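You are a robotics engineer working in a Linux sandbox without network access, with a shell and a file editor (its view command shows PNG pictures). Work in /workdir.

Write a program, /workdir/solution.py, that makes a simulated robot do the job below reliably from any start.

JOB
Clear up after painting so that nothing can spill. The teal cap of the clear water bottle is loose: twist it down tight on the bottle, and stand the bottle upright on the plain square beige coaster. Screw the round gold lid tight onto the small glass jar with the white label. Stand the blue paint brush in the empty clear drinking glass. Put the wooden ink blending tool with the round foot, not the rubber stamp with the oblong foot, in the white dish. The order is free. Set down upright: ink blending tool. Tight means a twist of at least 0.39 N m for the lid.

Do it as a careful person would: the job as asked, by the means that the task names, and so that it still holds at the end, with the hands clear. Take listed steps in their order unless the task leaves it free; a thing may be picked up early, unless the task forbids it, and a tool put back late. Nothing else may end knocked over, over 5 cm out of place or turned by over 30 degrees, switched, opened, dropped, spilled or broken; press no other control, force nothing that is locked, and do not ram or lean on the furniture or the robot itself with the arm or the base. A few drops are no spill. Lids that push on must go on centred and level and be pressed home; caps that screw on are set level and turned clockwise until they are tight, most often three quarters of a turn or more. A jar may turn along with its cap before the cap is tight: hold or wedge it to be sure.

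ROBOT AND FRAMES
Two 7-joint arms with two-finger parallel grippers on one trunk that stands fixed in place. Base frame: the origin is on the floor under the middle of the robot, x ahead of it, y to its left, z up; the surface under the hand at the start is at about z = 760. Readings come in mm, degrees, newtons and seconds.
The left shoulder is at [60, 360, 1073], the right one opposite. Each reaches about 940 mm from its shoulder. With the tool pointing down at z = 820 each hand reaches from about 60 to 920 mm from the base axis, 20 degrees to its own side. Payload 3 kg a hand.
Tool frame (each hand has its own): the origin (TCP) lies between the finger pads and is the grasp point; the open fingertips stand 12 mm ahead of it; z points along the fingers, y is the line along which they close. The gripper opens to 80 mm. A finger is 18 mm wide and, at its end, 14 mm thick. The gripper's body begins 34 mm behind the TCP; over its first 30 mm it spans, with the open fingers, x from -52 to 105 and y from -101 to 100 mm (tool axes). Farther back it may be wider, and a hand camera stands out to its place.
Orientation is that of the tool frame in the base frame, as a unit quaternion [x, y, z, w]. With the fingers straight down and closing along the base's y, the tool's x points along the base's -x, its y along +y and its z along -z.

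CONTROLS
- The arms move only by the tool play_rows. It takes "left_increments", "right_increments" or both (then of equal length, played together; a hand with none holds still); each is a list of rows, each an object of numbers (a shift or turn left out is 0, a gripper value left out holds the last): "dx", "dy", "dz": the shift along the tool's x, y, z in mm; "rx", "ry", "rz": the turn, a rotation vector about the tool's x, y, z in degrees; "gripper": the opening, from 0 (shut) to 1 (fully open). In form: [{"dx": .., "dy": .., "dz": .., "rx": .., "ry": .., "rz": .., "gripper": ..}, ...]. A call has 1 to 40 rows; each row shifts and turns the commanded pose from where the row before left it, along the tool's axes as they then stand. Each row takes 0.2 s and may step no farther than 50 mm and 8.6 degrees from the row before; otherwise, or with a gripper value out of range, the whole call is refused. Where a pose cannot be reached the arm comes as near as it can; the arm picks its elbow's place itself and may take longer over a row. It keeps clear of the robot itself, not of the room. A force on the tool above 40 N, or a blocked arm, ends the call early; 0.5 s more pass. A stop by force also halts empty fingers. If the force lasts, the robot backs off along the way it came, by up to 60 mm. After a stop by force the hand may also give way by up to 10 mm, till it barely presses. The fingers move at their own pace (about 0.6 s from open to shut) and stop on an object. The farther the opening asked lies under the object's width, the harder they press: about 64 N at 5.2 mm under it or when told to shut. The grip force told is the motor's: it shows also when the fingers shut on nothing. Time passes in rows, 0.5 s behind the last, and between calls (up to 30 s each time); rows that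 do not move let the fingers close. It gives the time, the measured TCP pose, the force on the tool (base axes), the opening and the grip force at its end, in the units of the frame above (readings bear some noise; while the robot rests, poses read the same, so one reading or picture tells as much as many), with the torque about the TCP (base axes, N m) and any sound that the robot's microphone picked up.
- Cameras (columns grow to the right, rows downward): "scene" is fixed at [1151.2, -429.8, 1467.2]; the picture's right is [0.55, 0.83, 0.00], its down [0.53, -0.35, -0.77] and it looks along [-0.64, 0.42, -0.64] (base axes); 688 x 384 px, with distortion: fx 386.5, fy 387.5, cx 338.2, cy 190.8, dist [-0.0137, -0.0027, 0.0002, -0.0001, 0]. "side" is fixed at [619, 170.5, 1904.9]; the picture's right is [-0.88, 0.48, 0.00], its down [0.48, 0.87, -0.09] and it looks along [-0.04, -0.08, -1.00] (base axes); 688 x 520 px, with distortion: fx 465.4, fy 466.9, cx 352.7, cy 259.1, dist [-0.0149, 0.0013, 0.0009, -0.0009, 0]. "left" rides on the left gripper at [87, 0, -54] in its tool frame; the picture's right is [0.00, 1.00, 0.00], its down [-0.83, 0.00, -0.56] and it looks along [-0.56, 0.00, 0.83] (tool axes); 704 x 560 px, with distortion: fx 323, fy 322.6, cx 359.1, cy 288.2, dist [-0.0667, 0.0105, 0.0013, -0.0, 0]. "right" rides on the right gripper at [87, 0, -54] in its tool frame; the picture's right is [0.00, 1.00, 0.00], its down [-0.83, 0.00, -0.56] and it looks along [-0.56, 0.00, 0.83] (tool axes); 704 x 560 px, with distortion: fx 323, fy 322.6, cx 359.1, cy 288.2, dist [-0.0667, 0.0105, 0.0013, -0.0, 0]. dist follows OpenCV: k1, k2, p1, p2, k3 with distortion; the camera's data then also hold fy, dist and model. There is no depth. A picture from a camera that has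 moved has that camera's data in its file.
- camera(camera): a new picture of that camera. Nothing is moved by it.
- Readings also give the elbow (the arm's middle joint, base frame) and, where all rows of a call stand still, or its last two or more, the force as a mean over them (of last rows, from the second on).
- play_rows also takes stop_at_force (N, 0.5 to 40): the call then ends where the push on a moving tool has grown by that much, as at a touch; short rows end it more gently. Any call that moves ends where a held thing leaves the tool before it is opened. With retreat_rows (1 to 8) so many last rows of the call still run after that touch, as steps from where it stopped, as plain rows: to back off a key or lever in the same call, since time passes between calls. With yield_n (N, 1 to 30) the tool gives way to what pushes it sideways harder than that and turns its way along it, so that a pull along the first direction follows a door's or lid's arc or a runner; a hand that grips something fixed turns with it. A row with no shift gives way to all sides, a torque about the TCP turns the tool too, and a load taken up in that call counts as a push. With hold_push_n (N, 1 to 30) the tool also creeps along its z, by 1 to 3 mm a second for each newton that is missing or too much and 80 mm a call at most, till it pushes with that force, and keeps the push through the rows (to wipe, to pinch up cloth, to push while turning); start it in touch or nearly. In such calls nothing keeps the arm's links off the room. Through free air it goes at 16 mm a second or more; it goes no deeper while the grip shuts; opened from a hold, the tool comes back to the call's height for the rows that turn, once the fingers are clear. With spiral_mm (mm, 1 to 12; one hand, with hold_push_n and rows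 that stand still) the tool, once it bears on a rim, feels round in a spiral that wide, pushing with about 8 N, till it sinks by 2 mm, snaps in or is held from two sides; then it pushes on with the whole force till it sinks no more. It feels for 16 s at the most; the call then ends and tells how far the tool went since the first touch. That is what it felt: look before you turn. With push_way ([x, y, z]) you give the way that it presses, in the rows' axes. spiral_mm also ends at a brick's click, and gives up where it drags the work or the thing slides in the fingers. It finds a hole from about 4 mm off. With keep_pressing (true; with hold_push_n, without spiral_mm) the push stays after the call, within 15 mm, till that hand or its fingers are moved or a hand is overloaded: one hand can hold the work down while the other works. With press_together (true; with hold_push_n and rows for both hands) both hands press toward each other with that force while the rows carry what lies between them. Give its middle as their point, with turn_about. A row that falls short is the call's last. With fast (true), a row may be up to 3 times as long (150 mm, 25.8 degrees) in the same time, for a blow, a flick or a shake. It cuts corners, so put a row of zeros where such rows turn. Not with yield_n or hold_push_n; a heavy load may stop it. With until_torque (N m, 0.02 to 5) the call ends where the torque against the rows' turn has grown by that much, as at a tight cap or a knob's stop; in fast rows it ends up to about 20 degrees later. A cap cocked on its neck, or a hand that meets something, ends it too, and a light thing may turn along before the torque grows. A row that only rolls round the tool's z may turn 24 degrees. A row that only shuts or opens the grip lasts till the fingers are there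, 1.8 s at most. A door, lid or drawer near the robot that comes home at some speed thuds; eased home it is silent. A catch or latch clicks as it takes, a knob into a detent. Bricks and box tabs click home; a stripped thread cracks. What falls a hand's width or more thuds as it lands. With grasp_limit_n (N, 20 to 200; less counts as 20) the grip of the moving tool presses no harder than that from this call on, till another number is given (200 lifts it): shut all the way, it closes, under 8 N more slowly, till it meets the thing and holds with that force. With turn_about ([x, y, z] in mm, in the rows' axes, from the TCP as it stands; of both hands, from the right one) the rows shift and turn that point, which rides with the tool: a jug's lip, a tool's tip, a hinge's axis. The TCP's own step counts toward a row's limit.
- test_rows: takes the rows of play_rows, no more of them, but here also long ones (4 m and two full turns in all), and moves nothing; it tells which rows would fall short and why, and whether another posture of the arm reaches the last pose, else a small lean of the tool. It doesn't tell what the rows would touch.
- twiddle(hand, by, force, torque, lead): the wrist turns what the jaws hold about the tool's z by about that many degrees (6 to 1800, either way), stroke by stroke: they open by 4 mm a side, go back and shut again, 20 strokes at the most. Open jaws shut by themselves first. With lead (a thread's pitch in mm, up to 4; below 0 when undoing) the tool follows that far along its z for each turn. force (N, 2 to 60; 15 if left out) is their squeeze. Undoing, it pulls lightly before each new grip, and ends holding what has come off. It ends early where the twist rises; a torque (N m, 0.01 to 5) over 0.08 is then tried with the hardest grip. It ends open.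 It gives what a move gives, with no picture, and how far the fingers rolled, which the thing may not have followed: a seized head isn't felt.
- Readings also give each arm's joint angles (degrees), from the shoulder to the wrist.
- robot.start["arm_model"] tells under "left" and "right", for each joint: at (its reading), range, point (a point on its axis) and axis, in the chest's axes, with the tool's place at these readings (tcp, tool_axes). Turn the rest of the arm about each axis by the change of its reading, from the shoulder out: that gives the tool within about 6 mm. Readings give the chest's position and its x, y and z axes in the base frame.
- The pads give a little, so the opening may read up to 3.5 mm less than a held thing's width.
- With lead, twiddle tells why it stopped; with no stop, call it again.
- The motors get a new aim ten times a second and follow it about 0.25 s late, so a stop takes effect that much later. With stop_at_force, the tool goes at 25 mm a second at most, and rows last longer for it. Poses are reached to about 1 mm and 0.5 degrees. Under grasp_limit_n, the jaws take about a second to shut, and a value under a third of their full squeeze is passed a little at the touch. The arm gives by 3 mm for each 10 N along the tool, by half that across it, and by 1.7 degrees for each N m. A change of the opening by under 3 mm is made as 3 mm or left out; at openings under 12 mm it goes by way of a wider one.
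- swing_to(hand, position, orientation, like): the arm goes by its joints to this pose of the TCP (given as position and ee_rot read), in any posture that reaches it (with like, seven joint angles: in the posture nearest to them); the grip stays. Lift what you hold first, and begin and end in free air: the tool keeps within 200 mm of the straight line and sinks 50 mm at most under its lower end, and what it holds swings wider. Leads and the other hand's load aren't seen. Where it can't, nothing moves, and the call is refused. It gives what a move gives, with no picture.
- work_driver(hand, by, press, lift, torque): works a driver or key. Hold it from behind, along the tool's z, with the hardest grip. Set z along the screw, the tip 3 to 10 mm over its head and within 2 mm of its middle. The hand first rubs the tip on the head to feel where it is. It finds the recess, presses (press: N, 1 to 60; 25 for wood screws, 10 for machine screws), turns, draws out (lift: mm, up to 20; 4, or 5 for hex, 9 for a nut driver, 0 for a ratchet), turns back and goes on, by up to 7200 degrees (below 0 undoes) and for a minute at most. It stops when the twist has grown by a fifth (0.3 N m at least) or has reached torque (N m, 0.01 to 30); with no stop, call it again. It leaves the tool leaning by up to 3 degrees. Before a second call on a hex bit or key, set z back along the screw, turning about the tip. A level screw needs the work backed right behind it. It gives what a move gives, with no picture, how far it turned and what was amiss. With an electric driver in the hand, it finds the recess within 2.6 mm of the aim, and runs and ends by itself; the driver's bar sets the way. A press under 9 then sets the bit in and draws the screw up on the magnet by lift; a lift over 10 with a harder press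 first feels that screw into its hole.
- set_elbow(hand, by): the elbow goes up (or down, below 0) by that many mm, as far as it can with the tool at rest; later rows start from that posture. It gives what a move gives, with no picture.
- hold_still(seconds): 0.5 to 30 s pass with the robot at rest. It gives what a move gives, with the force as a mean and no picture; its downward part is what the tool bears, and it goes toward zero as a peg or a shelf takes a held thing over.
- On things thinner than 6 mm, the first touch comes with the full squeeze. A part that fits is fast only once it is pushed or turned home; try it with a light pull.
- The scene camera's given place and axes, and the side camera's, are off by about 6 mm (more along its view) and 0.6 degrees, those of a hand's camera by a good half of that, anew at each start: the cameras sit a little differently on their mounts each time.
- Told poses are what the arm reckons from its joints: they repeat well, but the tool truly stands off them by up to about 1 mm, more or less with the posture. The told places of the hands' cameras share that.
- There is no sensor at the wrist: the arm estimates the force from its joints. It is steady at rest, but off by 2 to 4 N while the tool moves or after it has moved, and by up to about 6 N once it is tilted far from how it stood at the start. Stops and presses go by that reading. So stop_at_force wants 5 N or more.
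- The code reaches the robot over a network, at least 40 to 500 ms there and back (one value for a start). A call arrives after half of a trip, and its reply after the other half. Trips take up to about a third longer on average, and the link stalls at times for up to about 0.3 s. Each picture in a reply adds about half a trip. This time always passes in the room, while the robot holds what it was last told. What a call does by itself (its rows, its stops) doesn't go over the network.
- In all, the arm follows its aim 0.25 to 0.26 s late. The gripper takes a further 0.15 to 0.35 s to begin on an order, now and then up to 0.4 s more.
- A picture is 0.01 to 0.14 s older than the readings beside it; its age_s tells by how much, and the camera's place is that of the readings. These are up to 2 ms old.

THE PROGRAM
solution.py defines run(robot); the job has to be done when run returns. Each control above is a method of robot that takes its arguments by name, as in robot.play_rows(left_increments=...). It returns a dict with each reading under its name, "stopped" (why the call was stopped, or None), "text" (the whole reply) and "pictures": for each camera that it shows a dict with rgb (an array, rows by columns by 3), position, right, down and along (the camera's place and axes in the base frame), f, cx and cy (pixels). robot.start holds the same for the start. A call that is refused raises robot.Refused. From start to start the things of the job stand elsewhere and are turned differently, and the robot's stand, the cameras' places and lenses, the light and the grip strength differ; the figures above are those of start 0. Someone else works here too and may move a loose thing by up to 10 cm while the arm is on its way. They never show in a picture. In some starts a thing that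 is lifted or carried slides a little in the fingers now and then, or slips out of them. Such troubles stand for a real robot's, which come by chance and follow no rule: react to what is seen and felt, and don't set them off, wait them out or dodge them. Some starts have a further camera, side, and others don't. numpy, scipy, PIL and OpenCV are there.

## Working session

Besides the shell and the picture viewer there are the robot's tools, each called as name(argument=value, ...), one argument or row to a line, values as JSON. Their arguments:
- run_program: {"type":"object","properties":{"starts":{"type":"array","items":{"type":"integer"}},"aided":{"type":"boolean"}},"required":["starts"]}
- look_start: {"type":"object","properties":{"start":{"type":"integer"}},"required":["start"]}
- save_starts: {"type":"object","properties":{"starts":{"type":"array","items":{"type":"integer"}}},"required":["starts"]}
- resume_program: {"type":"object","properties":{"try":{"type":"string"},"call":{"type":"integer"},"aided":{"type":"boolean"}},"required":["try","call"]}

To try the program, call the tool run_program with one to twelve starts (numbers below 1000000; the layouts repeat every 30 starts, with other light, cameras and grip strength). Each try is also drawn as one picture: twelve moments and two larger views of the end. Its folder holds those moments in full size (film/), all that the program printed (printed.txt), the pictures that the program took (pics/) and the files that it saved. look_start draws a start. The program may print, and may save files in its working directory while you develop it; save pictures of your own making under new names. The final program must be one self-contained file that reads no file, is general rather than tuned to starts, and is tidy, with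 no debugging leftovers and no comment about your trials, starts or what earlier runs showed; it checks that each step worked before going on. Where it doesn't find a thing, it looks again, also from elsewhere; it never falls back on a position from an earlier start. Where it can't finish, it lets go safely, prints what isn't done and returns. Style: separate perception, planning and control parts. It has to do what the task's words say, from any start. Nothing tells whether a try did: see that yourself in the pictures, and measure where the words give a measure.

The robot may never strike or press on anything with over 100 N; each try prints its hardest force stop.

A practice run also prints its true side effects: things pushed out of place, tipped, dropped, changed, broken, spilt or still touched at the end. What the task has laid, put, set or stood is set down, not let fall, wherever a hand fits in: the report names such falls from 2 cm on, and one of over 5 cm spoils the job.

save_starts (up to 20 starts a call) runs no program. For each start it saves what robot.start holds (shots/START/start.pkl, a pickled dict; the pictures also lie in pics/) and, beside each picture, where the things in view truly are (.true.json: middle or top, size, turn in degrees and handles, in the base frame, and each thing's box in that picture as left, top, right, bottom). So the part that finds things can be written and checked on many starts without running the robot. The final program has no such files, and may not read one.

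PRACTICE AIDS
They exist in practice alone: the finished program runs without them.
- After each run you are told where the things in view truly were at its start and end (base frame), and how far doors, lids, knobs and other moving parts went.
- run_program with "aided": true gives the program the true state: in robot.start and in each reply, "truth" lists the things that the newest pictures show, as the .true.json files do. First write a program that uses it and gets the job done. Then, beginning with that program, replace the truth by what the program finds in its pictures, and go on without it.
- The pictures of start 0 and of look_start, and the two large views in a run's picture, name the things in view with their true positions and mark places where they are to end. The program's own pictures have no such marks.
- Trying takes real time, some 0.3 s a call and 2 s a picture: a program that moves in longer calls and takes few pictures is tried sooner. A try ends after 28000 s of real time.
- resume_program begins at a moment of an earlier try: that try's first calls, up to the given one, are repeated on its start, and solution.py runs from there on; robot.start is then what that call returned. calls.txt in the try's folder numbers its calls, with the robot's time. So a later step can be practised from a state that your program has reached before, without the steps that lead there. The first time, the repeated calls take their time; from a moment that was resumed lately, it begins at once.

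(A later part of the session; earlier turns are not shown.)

run_program(
  starts=[239,240,241,243,244,245,246,247,248,249],
)

```text
start 239: the program ran to its end; ended at 566 s after 242 calls; force stops 0; side effects: none; picture: runs/039_start239/film.png
truly, at the start (base frame, mm): water bottle middle [528.0, -45.0, 844.0], turned 68.0 degrees; chipboard blank middle [504.0, 48.0, 762.0], turned 13.0 degrees; clip jar middle [503.0, -142.0, 804.0], turned -142.0 degrees; paint brush middle [723.0, -70.0, 764.0], turned 104.0 degrees; water jar top [690.0, 263.0, 769.0], turned 22.0 degrees; ink blending tool middle [645.0, -54.0, 795.0], turned -90.0 degrees; sponge dish middle [548.0, 195.0, 776.0], turned 169.0 degrees; lid middle [528.0, -45.0, 926.0], turned 68.0 degrees; lid middle [570.0, -220.0, 767.0], turned -90.0 degrees; brush water glass middle [690.0, 263.0, 810.0], turned 22.0 degrees; ink pad lid middle [790.0, 220.0, 776.0], turned -90.0 degrees; sponge middle [745.0, 395.0, 776.0]; ink pad middle [790.0, 220.0, 768.0], turned -90.0 degrees
truly, at the end (base frame, mm): water bottle middle [508.0, 44.0, 848.0], turned 62.0 degrees; chipboard blank middle [504.0, 48.0, 762.0], turned 13.0 degrees; clip jar middle [507.0, -140.0, 804.0], turned -159.0 degrees; paint brush middle [694.0, 238.0, 856.0], turned 99.0 degrees; water jar top [690.0, 263.0, 769.0], turned 22.0 degrees; ink blending tool middle [548.0, 194.0, 799.0], turned -91.0 degrees; sponge dish middle [548.0, 195.0, 776.0], turned 169.0 degrees; lid middle [508.0, 44.0, 927.0], turned 152.0 degrees; lid middle [507.0, -140.0, 844.0], turned -176.0 degrees; sponge middle [745.0, 395.0, 776.0]; rubber stamp middle [790.0, 10.0, 792.0], turned -90.0 degrees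; label print button middle [862.0, 490.0, 822.0], slid to -0.0 (shut 0.0, open 2.0); brush water glass middle [690.0, 263.0, 810.0], turned 22.0 degrees; ink pad lid middle [790.0, 110.0, 776.0], turned -90.0 degrees; ink pad middle [790.0, 110.0, 768.0], turned -90.0 degrees; label printer middle [868.0, 490.0, 790.0], turned -90.0 degrees
truly, parts that move: label print button slides from 0 (shut) to 2 (open) mm: -0 at the start, -0 to -0 on the way, -0 at the end; stapler arm turns from 0 (shut) to 9 (open) degrees: -0 at the start, -0 to -0 on the way, -0 at the end
The cap of the bottle took a twist of 1.39 N m.
The cap of the closed jar took a twist of 1.24 N m.
The job is done.

start 240: the program ran to its end; ended at 515 s after 228 calls; force stops 0; side effects: none; picture: runs/039_start240/film.png
truly, at the start (base frame, mm): water bottle middle [543.0, 130.0, 844.0], turned -130.0 degrees; chipboard blank middle [557.0, 229.0, 762.0], turned -167.0 degrees; clip jar middle [673.0, -335.0, 804.0], turned -154.0 degrees; paint brush middle [755.0, -207.0, 764.0], turned 87.0 degrees; water jar top [694.0, 133.0, 769.0], turned 64.0 degrees; ink blending tool middle [744.0, 13.0, 795.0], turned -13.0 degrees; sponge dish middle [619.0, 448.0, 776.0], turned -143.0 degrees; lid middle [543.0, 130.0, 926.0], turned -130.0 degrees; brush water glass middle [694.0, 133.0, 810.0], turned 64.0 degrees; lid middle [620.0, -220.0, 767.0], turned -90.0 degrees; ink pad lid middle [840.0, 220.0, 776.0], turned -90.0 degrees; ink pad lid middle [840.0, 110.0, 776.0], turned -90.0 degrees; ink pad middle [840.0, 220.0, 768.0], turned -90.0 degrees; ink pad middle [840.0, 110.0, 768.0], turned -90.0 degrees; sponge middle [795.0, 395.0, 776.0]
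truly, at the end (base frame, mm): water bottle middle [559.0, 228.0, 848.0], turned -136.0 degrees; chipboard blank middle [557.0, 229.0, 762.0], turned -167.0 degrees; clip jar middle [675.0, -332.0, 804.0], turned -167.0 degrees; paint brush middle [705.0, 155.0, 856.0], turned -116.0 degrees; water jar top [694.0, 133.0, 769.0], turned 64.0 degrees; ink blending tool middle [615.0, 447.0, 799.0], turned -13.0 degrees; sponge dish middle [619.0, 448.0, 776.0], turned -143.0 degrees; lid middle [559.0, 228.0, 927.0], turned -46.0 degrees; brush water glass middle [694.0, 133.0, 810.0], turned 64.0 degrees; sponge middle [795.0, 395.0, 776.0]; lid middle [675.0, -332.0, 844.0], turned 78.0 degrees; rubber stamp middle [840.0, 10.0, 792.0], turned -90.0 degrees; label print button middle [912.0, 490.0, 822.0], slid to -0.0 (shut 0.0, open 2.0); ink pad lid middle [840.0, 110.0, 776.0], turned -90.0 degrees; ink pad middle [840.0, 110.0, 768.0], turned -90.0 degrees
truly, parts that move: label print button slides from 0 (shut) to 2 (open) mm: -0 at the start, -0 to -0 on the way, -0 at the end; top desk drawer slides from 0 (shut) to 400 (open) mm: 0 at the start, 0 to 0 on the way, 0 at the end; stapler arm turns from 0 (shut) to 9 (open) degrees: -0 at the start, -0 to -0 on the way, -0 at the end
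The cap of the bottle took a twist of 1.55 N m.
The cap of the closed jar took a twist of 1.34 N m.
The job is done.

start 241: the program ran to its end; ended at 501 s after 201 calls; force stops 0; side effects: none; picture: runs/039_start241/film.png
truly, at the start (base frame, mm): water bottle middle [481.0, 31.0, 844.0], turned -88.0 degrees; chipboard blank middle [522.0, 123.0, 762.0], turned -84.0 degrees; clip jar middle [483.0, -287.0, 804.0], turned 141.0 degrees; paint brush middle [650.0, -334.0, 764.0], turned -87.0 degrees; ink blending tool middle [599.0, -123.0, 795.0], turned 47.0 degrees; sponge dish middle [514.0, 264.0, 776.0], turned -94.0 degrees; lid middle [481.0, 31.0, 926.0], turned -88.0 degrees; lid middle [570.0, -220.0, 767.0], turned -90.0 degrees; brush water glass middle [639.0, 127.0, 810.0], turned 122.0 degrees; washi tape roll middle [800.0, -470.0, 767.0], turned -90.0 degrees; chipboard divider middle [865.0, -354.0, 761.0], turned -92.0 degrees; chipboard divider middle [865.0, -244.0, 761.0], turned -90.0 degrees; ink pad lid middle [790.0, 110.0, 776.0], turned -90.0 degrees; ink pad middle [790.0, 110.0, 768.0], turned -90.0 degrees; rubber stamp middle [790.0, 10.0, 792.0], turned -90.0 degrees; ink pad lid middle [790.0, 220.0, 776.0], turned -90.0 degrees
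truly, at the end (base frame, mm): water bottle middle [524.0, 122.0, 848.0], turned -95.0 degrees; chipboard blank middle [522.0, 123.0, 762.0], turned -84.0 degrees; clip jar middle [485.0, -284.0, 804.0], turned 135.0 degrees; paint brush middle [632.0, 151.0, 857.0], turned -71.0 degrees; water jar top [639.0, 127.0, 769.0], turned 122.0 degrees; ink blending tool middle [513.0, 264.0, 799.0], turned 47.0 degrees; sponge dish middle [514.0, 264.0, 776.0], turned -94.0 degrees; lid middle [524.0, 122.0, 927.0], turned -5.0 degrees; brush water glass middle [639.0, 127.0, 810.0], turned 122.0 degrees; sponge middle [745.0, 395.0, 776.0]; label print button middle [862.0, 490.0, 822.0], slid to -0.0 (shut 0.0, open 2.0); rubber stamp middle [790.0, 10.0, 792.0], turned -90.0 degrees; lid middle [485.0, -284.0, 844.0], turned 95.0 degrees; ink pad lid middle [790.0, 110.0, 776.0], turned -90.0 degrees; ink pad middle [790.0, 110.0, 768.0], turned -90.0 degrees; spray bottle trigger middle [1025.0, 526.0, 985.0], turned to -0.0 degrees (shut 0.0, open 20.0)
truly, parts that move: label print button slides from 0 (shut) to 2 (open) mm: -0 at the start, -0 to -0 on the way, -0 at the end; spray bottle trigger turns from 0 (shut) to 20 (open) degrees: -0 at the start, -0 to -0 on the way, -0 at the end; top desk drawer slides from 0 (shut) to 400 (open) mm: 0 at the start, 0 to 0 on the way, 0 at the end
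The cap of the bottle took a twist of 1.10 N m.
The cap of the closed jar took a twist of 1.39 N m.
The job is done.

start 243: the program ran to its end; ended at 536 s after 212 calls; force stops 0; side effects: none; picture: runs/039_start243/film.png
truly, at the start (base frame, mm): water bottle middle [641.0, -21.0, 844.0], turned -68.0 degrees; chipboard blank middle [451.0, 62.0, 762.0], turned 27.0 degrees; clip jar middle [612.0, -242.0, 804.0], turned -101.0 degrees; paint brush middle [728.0, -113.0, 764.0], turned 176.0 degrees; water jar top [597.0, 91.0, 769.0], turned 36.0 degrees; ink blending tool middle [565.0, -153.0, 795.0], turned -84.0 degrees; sponge dish middle [543.0, 246.0, 776.0], turned -39.0 degrees; lid middle [641.0, -21.0, 926.0], turned -68.0 degrees; lid middle [520.0, -270.0, 767.0], turned -90.0 degrees; brush water glass middle [597.0, 91.0, 810.0], turned 36.0 degrees; ink pad lid middle [740.0, 170.0, 776.0], turned -90.0 degrees; ink pad lid middle [740.0, 60.0, 776.0], turned -90.0 degrees; ink pad middle [740.0, 170.0, 768.0], turned -90.0 degrees; ink pad middle [740.0, 60.0, 768.0], turned -90.0 degrees; chipboard divider middle [815.0, -294.0, 761.0], turned -90.0 degrees; rubber stamp middle [740.0, -40.0, 792.0], turned -90.0 degrees
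truly, at the end (base frame, mm): water bottle middle [451.0, 62.0, 848.0], turned -81.0 degrees; chipboard blank middle [451.0, 62.0, 762.0], turned 26.0 degrees; clip jar middle [614.0, -240.0, 804.0], turned -109.0 degrees; paint brush middle [608.0, 69.0, 857.0], turned 120.0 degrees; water jar top [597.0, 91.0, 769.0], turned 36.0 degrees; ink blending tool middle [542.0, 245.0, 799.0], turned -91.0 degrees; sponge dish middle [543.0, 246.0, 776.0], turned -39.0 degrees; lid middle [451.0, 62.0, 927.0], turned 9.0 degrees; lid middle [614.0, -240.0, 844.0], turned 99.0 degrees; brush water glass middle [597.0, 91.0, 810.0], turned 36.0 degrees; label print button middle [812.0, 440.0, 822.0], slid to -0.0 (shut 0.0, open 2.0); rubber stamp middle [740.0, -40.0, 792.0], turned -90.0 degrees; sponge middle [695.0, 345.0, 776.0]; ink pad lid middle [740.0, 60.0, 776.0], turned -90.0 degrees; ink pad middle [740.0, 60.0, 768.0], turned -90.0 degrees; label printer middle [818.0, 440.0, 790.0], turned -90.0 degrees
truly, parts that move: label print button slides from 0 (shut) to 2 (open) mm: -0 at the start, -0 to -0 on the way, -0 at the end
The cap of the bottle took a twist of 1.23 N m.
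The cap of the closed jar took a twist of 1.39 N m.
The job is done.

start 244: the program ran to its end; ended at 495 s after 224 calls; force stops 0; side effects: none; picture: runs/039_start244/film.png
truly, at the start (base frame, mm): water bottle middle [654.0, -42.0, 844.0], turned -141.0 degrees; chipboard blank middle [502.0, 154.0, 762.0], turned 122.0 degrees; clip jar middle [667.0, 93.0, 804.0], turned 146.0 degrees; paint brush middle [681.0, -399.0, 764.0], turned -106.0 degrees; water jar top [669.0, 234.0, 769.0], turned -144.0 degrees; ink blending tool middle [571.0, -63.0, 795.0], turned 145.0 degrees; sponge dish middle [516.0, 395.0, 776.0], turned 58.0 degrees; lid middle [654.0, -42.0, 926.0], turned -141.0 degrees; brush water glass middle [669.0, 234.0, 810.0], turned -144.0 degrees; lid middle [570.0, -220.0, 767.0], turned -90.0 degrees; sponge middle [745.0, 395.0, 776.0]; ink pad lid middle [790.0, 220.0, 776.0], turned -90.0 degrees; ink pad middle [790.0, 220.0, 768.0], turned -90.0 degrees; label print button middle [862.0, 490.0, 822.0], slid to -0.0 (shut 0.0, open 2.0); ink pad lid middle [790.0, 110.0, 776.0], turned -90.0 degrees; ink pad middle [790.0, 110.0, 768.0], turned -90.0 degrees
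truly, at the end (base frame, mm): water bottle middle [504.0, 152.0, 848.0], turned -162.0 degrees; chipboard blank middle [502.0, 154.0, 762.0], turned 122.0 degrees; clip jar middle [667.0, 98.0, 804.0], turned 124.0 degrees; paint brush middle [670.0, 259.0, 856.0], turned -92.0 degrees; ink blending tool middle [514.0, 395.0, 799.0], turned 145.0 degrees; sponge dish middle [516.0, 395.0, 776.0], turned 58.0 degrees; lid middle [504.0, 152.0, 927.0], turned -72.0 degrees; lid middle [667.0, 98.0, 844.0], turned 99.0 degrees; sponge middle [745.0, 395.0, 776.0]; rubber stamp middle [790.0, 10.0, 792.0], turned -90.0 degrees; label print button middle [862.0, 490.0, 822.0], slid to -0.0 (shut 0.0, open 2.0); brush water glass middle [669.0, 234.0, 810.0], turned -144.0 degrees; ink pad lid middle [790.0, 110.0, 776.0], turned -90.0 degrees; ink pad middle [790.0, 110.0, 768.0], turned -90.0 degrees; label printer middle [868.0, 490.0, 790.0], turned -90.0 degrees; chipboard divider middle [865.0, -134.0, 761.0], turned -88.0 degrees
truly, parts that move: label print button slides from 0 (shut) to 2 (open) mm: -0 at the start, -0 to -0 on the way, -0 at the end; hutch drawer slides from 0 (shut) to 164 (open) mm: 0 at the start, 0 to 0 on the way, 0 at the end
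The cap of the bottle took a twist of 1.09 N m.
The cap of the closed jar took a twist of 1.10 N m.
The job is done.

start 245: the program ran to its end; ended at 495 s after 212 calls; force stops 0; side effects: none; picture: runs/039_start245/film.png
truly, at the start (base frame, mm): water bottle middle [684.0, -122.0, 844.0], turned 49.0 degrees; chipboard blank middle [564.0, 305.0, 762.0], turned -163.0 degrees; clip jar middle [642.0, -23.0, 804.0], turned -151.0 degrees; paint brush middle [648.0, -360.0, 764.0], turned -31.0 degrees; water jar top [607.0, 85.0, 769.0], turned 80.0 degrees; ink blending tool middle [592.0, -253.0, 795.0], turned 70.0 degrees; sponge dish middle [438.0, 396.0, 776.0], turned -85.0 degrees; lid middle [684.0, -122.0, 926.0], turned 49.0 degrees; lid middle [520.0, -220.0, 767.0], turned -90.0 degrees; brush water glass middle [607.0, 85.0, 810.0], turned 80.0 degrees; ink pad lid middle [740.0, 220.0, 776.0], turned -90.0 degrees; ink pad middle [740.0, 220.0, 768.0], turned -90.0 degrees; sponge middle [695.0, 395.0, 776.0]; ink pad lid middle [740.0, 110.0, 776.0], turned -90.0 degrees; ink pad middle [740.0, 110.0, 768.0], turned -90.0 degrees; chipboard divider middle [815.0, -244.0, 761.0], turned -90.0 degrees
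truly, at the end (base frame, mm): water bottle middle [564.0, 305.0, 848.0], turned 44.0 degrees; chipboard blank middle [564.0, 305.0, 762.0], turned -163.0 degrees; clip jar middle [643.0, -22.0, 804.0], turned -156.0 degrees; paint brush middle [611.0, 110.0, 857.0], turned -106.0 degrees; water jar top [607.0, 85.0, 769.0], turned 80.0 degrees; ink blending tool middle [438.0, 396.0, 799.0], turned 70.0 degrees; sponge dish middle [438.0, 396.0, 776.0], turned -85.0 degrees; lid middle [564.0, 305.0, 927.0], turned 134.0 degrees; lid middle [643.0, -22.0, 844.0], turned 112.0 degrees; brush water glass middle [607.0, 85.0, 810.0], turned 80.0 degrees; label print button middle [812.0, 490.0, 822.0], slid to -0.0 (shut 0.0, open 2.0); sponge middle [695.0, 395.0, 776.0]; rubber stamp middle [740.0, 10.0, 792.0], turned -90.0 degrees; spray bottle trigger middle [975.0, 526.0, 985.0], turned to -0.0 degrees (shut 0.0, open 20.0); ink pad lid middle [740.0, 110.0, 776.0], turned -90.0 degrees; label printer middle [818.0, 490.0, 790.0], turned -90.0 degrees
truly, parts that move: label print button slides from 0 (shut) to 2 (open) mm: -0 at the start, -0 to -0 on the way, -0 at the end; spray bottle trigger turns from 0 (shut) to 20 (open) degrees: -0 at the start, -0 to -0 on the way, -0 at the end; top desk drawer slides from 0 (shut) to 400 (open) mm: 0 at the start, 0 to 0 on the way, 0 at the end; stapler arm turns from 0 (shut) to 9 (open) degrees: -0 at the start, -0 to -0 on the way, -0 at the end; hutch drawer slides from 0 (shut) to 164 (open) mm: 0 at the start, 0 to 0 on the way, 0 at the end
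The cap of the bottle took a twist of 1.23 N m.
The cap of the closed jar took a twist of 1.24 N m.
The job is done.

start 246: the program ran to its end; ended at 553 s after 249 calls; force stops 0; side effects: none; picture: runs/039_start246/film.png
truly, at the start (base frame, mm): water bottle middle [654.0, -9.0, 844.0], turned 10.0 degrees; chipboard blank middle [629.0, 172.0, 762.0], turned -176.0 degrees; clip jar middle [611.0, -266.0, 804.0], turned 67.0 degrees; paint brush middle [692.0, -259.0, 764.0], turned 78.0 degrees; water jar top [685.0, 288.0, 769.0], turned -94.0 degrees; ink blending tool middle [506.0, -89.0, 795.0], turned -17.0 degrees; sponge dish middle [543.0, 502.0, 776.0], turned 115.0 degrees; lid middle [654.0, -9.0, 926.0], turned 10.0 degrees; brush water glass middle [685.0, 288.0, 810.0], turned -94.0 degrees; ink pad lid middle [790.0, 160.0, 776.0], turned -90.0 degrees; ink pad lid middle [790.0, 270.0, 776.0], turned -90.0 degrees; ink pad middle [790.0, 160.0, 768.0], turned -90.0 degrees; ink pad middle [790.0, 270.0, 768.0], turned -90.0 degrees; lid middle [570.0, -170.0, 767.0], turned -90.0 degrees; rubber stamp middle [790.0, 60.0, 792.0], turned -90.0 degrees; sponge middle [745.0, 445.0, 776.0]
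truly, at the end (base frame, mm): water bottle middle [631.0, 172.0, 848.0], turned 3.0 degrees; chipboard blank middle [629.0, 172.0, 762.0], turned -176.0 degrees; clip jar middle [614.0, -265.0, 804.0], turned 58.0 degrees; paint brush middle [687.0, 263.0, 857.0], turned 102.0 degrees; water jar top [685.0, 288.0, 769.0], turned -94.0 degrees; ink blending tool middle [542.0, 502.0, 799.0], turned -3.0 degrees; sponge dish middle [543.0, 502.0, 776.0], turned 115.0 degrees; lid middle [631.0, 172.0, 927.0], turned 93.0 degrees; lid middle [614.0, -265.0, 844.0], turned 112.0 degrees; sponge middle [745.0, 445.0, 776.0]; brush water glass middle [685.0, 288.0, 810.0], turned -94.0 degrees; label print button middle [862.0, 540.0, 822.0], slid to -0.0 (shut 0.0, open 2.0); rubber stamp middle [790.0, 60.0, 792.0], turned -90.0 degrees; ink pad lid middle [790.0, 270.0, 776.0], turned -90.0 degrees; label printer middle [868.0, 540.0, 790.0], turned -90.0 degrees; ink pad lid middle [790.0, 160.0, 776.0], turned -90.0 degrees
truly, parts that move: label print button slides from 0 (shut) to 2 (open) mm: -0 at the start, -0 to -0 on the way, -0 at the end; stapler arm turns from 0 (shut) to 9 (open) degrees: -0 at the start, -0 to -0 on the way, -0 at the end; spray bottle trigger turns from 0 (shut) to 20 (open) degrees: -0 at the start, -0 to -0 on the way, -0 at the end
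Looking again, because a move was stopped: stopped in row 5 (left hand): the held thing left the tool; the commanded pose is now the measured one.
The cap of the bottle took a twist of 1.27 N m.
The cap of the closed jar took a twist of 1.21 N m.
The job is done.

start 247: the program ran to its end; ended at 471 s after 206 calls; force stops 0; side effects: none; picture: runs/039_start247/film.png
truly, at the start (base frame, mm): water bottle middle [530.0, 82.0, 844.0], turned -173.0 degrees; chipboard blank middle [483.0, 318.0, 762.0], turned -57.0 degrees; clip jar middle [583.0, -26.0, 804.0], turned -151.0 degrees; paint brush middle [555.0, -300.0, 764.0], turned -55.0 degrees; water jar top [653.0, 225.0, 769.0], turned -102.0 degrees; ink blending tool middle [423.0, 13.0, 795.0], turned -12.0 degrees; sponge dish middle [506.0, 489.0, 776.0], turned -40.0 degrees; lid middle [530.0, 82.0, 926.0], turned -173.0 degrees; lid middle [520.0, -170.0, 767.0], turned -90.0 degrees; brush water glass middle [653.0, 225.0, 810.0], turned -102.0 degrees
truly, at the end (base frame, mm): water bottle middle [487.0, 316.0, 848.0], turned 177.0 degrees; chipboard blank middle [483.0, 318.0, 762.0], turned -57.0 degrees; clip jar middle [583.0, -23.0, 804.0], turned -165.0 degrees; paint brush middle [653.0, 200.0, 857.0], turned 90.0 degrees; water jar top [653.0, 225.0, 769.0], turned -102.0 degrees; ink blending tool middle [505.0, 489.0, 799.0], turned -12.0 degrees; sponge dish middle [506.0, 489.0, 776.0], turned -40.0 degrees; lid middle [583.0, -23.0, 844.0], turned 68.0 degrees; lid middle [487.0, 316.0, 927.0], turned -93.0 degrees; sponge middle [695.0, 445.0, 776.0]; label print button middle [812.0, 540.0, 822.0], slid to -0.0 (shut 0.0, open 2.0);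 rubber stamp middle [740.0, 60.0, 792.0], turned -90.0 degrees; brush water glass middle [653.0, 225.0, 810.0], turned -102.0 degrees; label printer middle [818.0, 540.0, 790.0], turned -90.0 degrees; chipboard divider middle [815.0, -84.0, 761.0], turned -88.0 degrees; ink pad lid middle [740.0, 270.0, 776.0], turned -90.0 degrees
truly, parts that move: label print button slides from 0 (shut) to 2 (open) mm: -0 at the start, -0 to -0 on the way, -0 at the end; top desk drawer slides from 0 (shut) to 400 (open) mm: 0 at the start, 0 to 0 on the way, 0 at the end; spray bottle trigger turns from 0 (shut) to 20 (open) degrees: -0 at the start, -0 to -0 on the way, -0 at the end
The cap of the bottle took a twist of 1.09 N m.
The cap of the closed jar took a twist of 1.42 N m.
The job is done.

start 248: the program ran to its end; ended at 482 s after 218 calls; force stops 0; side effects: none; picture: runs/039_start248/film.png
truly, at the start (base frame, mm): water bottle middle [676.0, -107.0, 844.0], turned 22.0 degrees; chipboard blank middle [537.0, 150.0, 762.0], turned 177.0 degrees; clip jar middle [575.0, 13.0, 804.0], turned 29.0 degrees; paint brush middle [621.0, -404.0, 764.0], turned -96.0 degrees; water jar top [647.0, 288.0, 769.0], turned -171.0 degrees; ink blending tool middle [437.0, -175.0, 795.0], turned 170.0 degrees; sponge dish middle [489.0, 294.0, 776.0], turned 173.0 degrees; lid middle [676.0, -107.0, 926.0], turned 22.0 degrees; brush water glass middle [647.0, 288.0, 810.0], turned -171.0 degrees; ink pad lid middle [740.0, 220.0, 776.0], turned -90.0 degrees; lid middle [520.0, -220.0, 767.0], turned -90.0 degrees; ink pad middle [740.0, 220.0, 768.0], turned -90.0 degrees; ink pad lid middle [740.0, 110.0, 776.0], turned -90.0 degrees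; sponge middle [695.0, 395.0, 776.0]; ink pad middle [740.0, 110.0, 768.0], turned -90.0 degrees; rubber stamp middle [740.0, 10.0, 792.0], turned -90.0 degrees
truly, at the end (base frame, mm): water bottle middle [539.0, 150.0, 848.0], turned 13.0 degrees; chipboard blank middle [537.0, 150.0, 762.0], turned 177.0 degrees; clip jar middle [578.0, 13.0, 804.0], turned 22.0 degrees; paint brush middle [672.0, 292.0, 856.0], turned -170.0 degrees; water jar top [647.0, 288.0, 769.0], turned -171.0 degrees; ink blending tool middle [489.0, 293.0, 799.0], turned 171.0 degrees; sponge dish middle [489.0, 294.0, 776.0], turned 173.0 degrees; lid middle [539.0, 150.0, 927.0], turned 103.0 degrees; lid middle [578.0, 13.0, 844.0], turned 101.0 degrees; label print button middle [812.0, 490.0, 822.0], slid to -0.0 (shut 0.0, open 2.0); sponge middle [695.0, 395.0, 776.0]; rubber stamp middle [740.0, 10.0, 792.0], turned -90.0 degrees; brush water glass middle [647.0, 288.0, 810.0], turned -171.0 degrees; spray bottle trigger middle [975.0, 526.0, 985.0], turned to -0.0 degrees (shut 0.0, open 20.0); ink pad lid middle [740.0, 110.0, 776.0], turned -90.0 degrees; label printer middle [818.0, 490.0, 790.0], turned -90.0 degrees
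truly, parts that move: label print button slides from 0 (shut) to 2 (open) mm: -0 at the start, -0 to -0 on the way, -0 at the end; spray bottle trigger turns from 0 (shut) to 20 (open) degrees: -0 at the start, -0 to -0 on the way, -0 at the end; stapler arm turns from 0 (shut) to 9 (open) degrees: -0 at the start, -0 to -0 on the way, -0 at the end; hutch drawer slides from 0 (shut) to 164 (open) mm: 0 at the start, 0 to 0 on the way, 0 at the end
The cap of the bottle took a twist of 1.52 N m.
The cap of the closed jar took a twist of 1.12 N m.
The job is done.

start 249: the program ran to its end; ended at 525 s after 243 calls; force stops 0; side effects: none; picture: runs/039_start249/film.png
truly, at the start (base frame, mm): water bottle middle [710.0, -126.0, 844.0], turned -51.0 degrees; chipboard blank middle [501.0, -9.0, 762.0], turned 177.0 degrees; clip jar middle [734.0, -275.0, 804.0], turned -6.0 degrees; paint brush middle [581.0, -419.0, 764.0], turned 25.0 degrees; water jar top [632.0, 78.0, 769.0], turned 38.0 degrees; ink blending tool middle [522.0, 81.0, 795.0], turned 113.0 degrees; sponge dish middle [605.0, 248.0, 776.0], turned 118.0 degrees; brush water glass middle [632.0, 78.0, 810.0], turned 38.0 degrees; lid middle [710.0, -126.0, 926.0], turned -51.0 degrees; ink pad lid middle [790.0, 170.0, 776.0], turned -90.0 degrees; ink pad middle [790.0, 170.0, 768.0], turned -90.0 degrees; ink pad lid middle [790.0, 60.0, 776.0], turned -90.0 degrees; sponge middle [745.0, 345.0, 776.0]; ink pad middle [790.0, 60.0, 768.0], turned -90.0 degrees; lid middle [570.0, -270.0, 767.0], turned -90.0 degrees; rubber stamp middle [790.0, -40.0, 792.0], turned -90.0 degrees
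truly, at the end (base frame, mm): water bottle middle [500.0, -12.0, 848.0], turned -58.0 degrees; chipboard blank middle [501.0, -9.0, 762.0], turned 176.0 degrees; clip jar middle [736.0, -274.0, 804.0], turned -17.0 degrees; paint brush middle [647.0, 58.0, 857.0], turned 122.0 degrees; water jar top [632.0, 78.0, 769.0], turned 38.0 degrees; ink blending tool middle [604.0, 250.0, 799.0], turned 113.0 degrees; sponge dish middle [605.0, 248.0, 776.0], turned 117.0 degrees; lid middle [500.0, -12.0, 927.0], turned 32.0 degrees; brush water glass middle [632.0, 78.0, 810.0], turned 38.0 degrees; lid middle [736.0, -274.0, 844.0], turned 91.0 degrees; rubber stamp middle [790.0, -40.0, 792.0], turned -90.0 degrees; label print button middle [862.0, 440.0, 822.0], slid to -0.0 (shut 0.0, open 2.0); sponge middle [745.0, 345.0, 776.0]; ink pad lid middle [790.0, 60.0, 776.0], turned -90.0 degrees; ink pad middle [790.0, 60.0, 768.0], turned -90.0 degrees; spray bottle trigger middle [1025.0, 477.0, 985.0], turned to -0.0 degrees (shut 0.0, open 20.0)
truly, parts that move: label print button slides from 0 (shut) to 2 (open) mm: -0 at the start, -0 to -0 on the way, -0 at the end; spray bottle trigger turns from 0 (shut) to 20 (open) degrees: -0 at the start, -0 to -0 on the way, -0 at the end; stapler arm turns from 0 (shut) to 9 (open) degrees: -0 at the start, -0 to -0 on the way, -0 at the end
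The cap of the bottle took a twist of 1.29 N m.
The cap of the closed jar took a twist of 1.33 N m.
The job is done.
```

```bash
cd /workdir; cmp solution.py dev/solution_v039.py && echo ok
```

```text
ok
```

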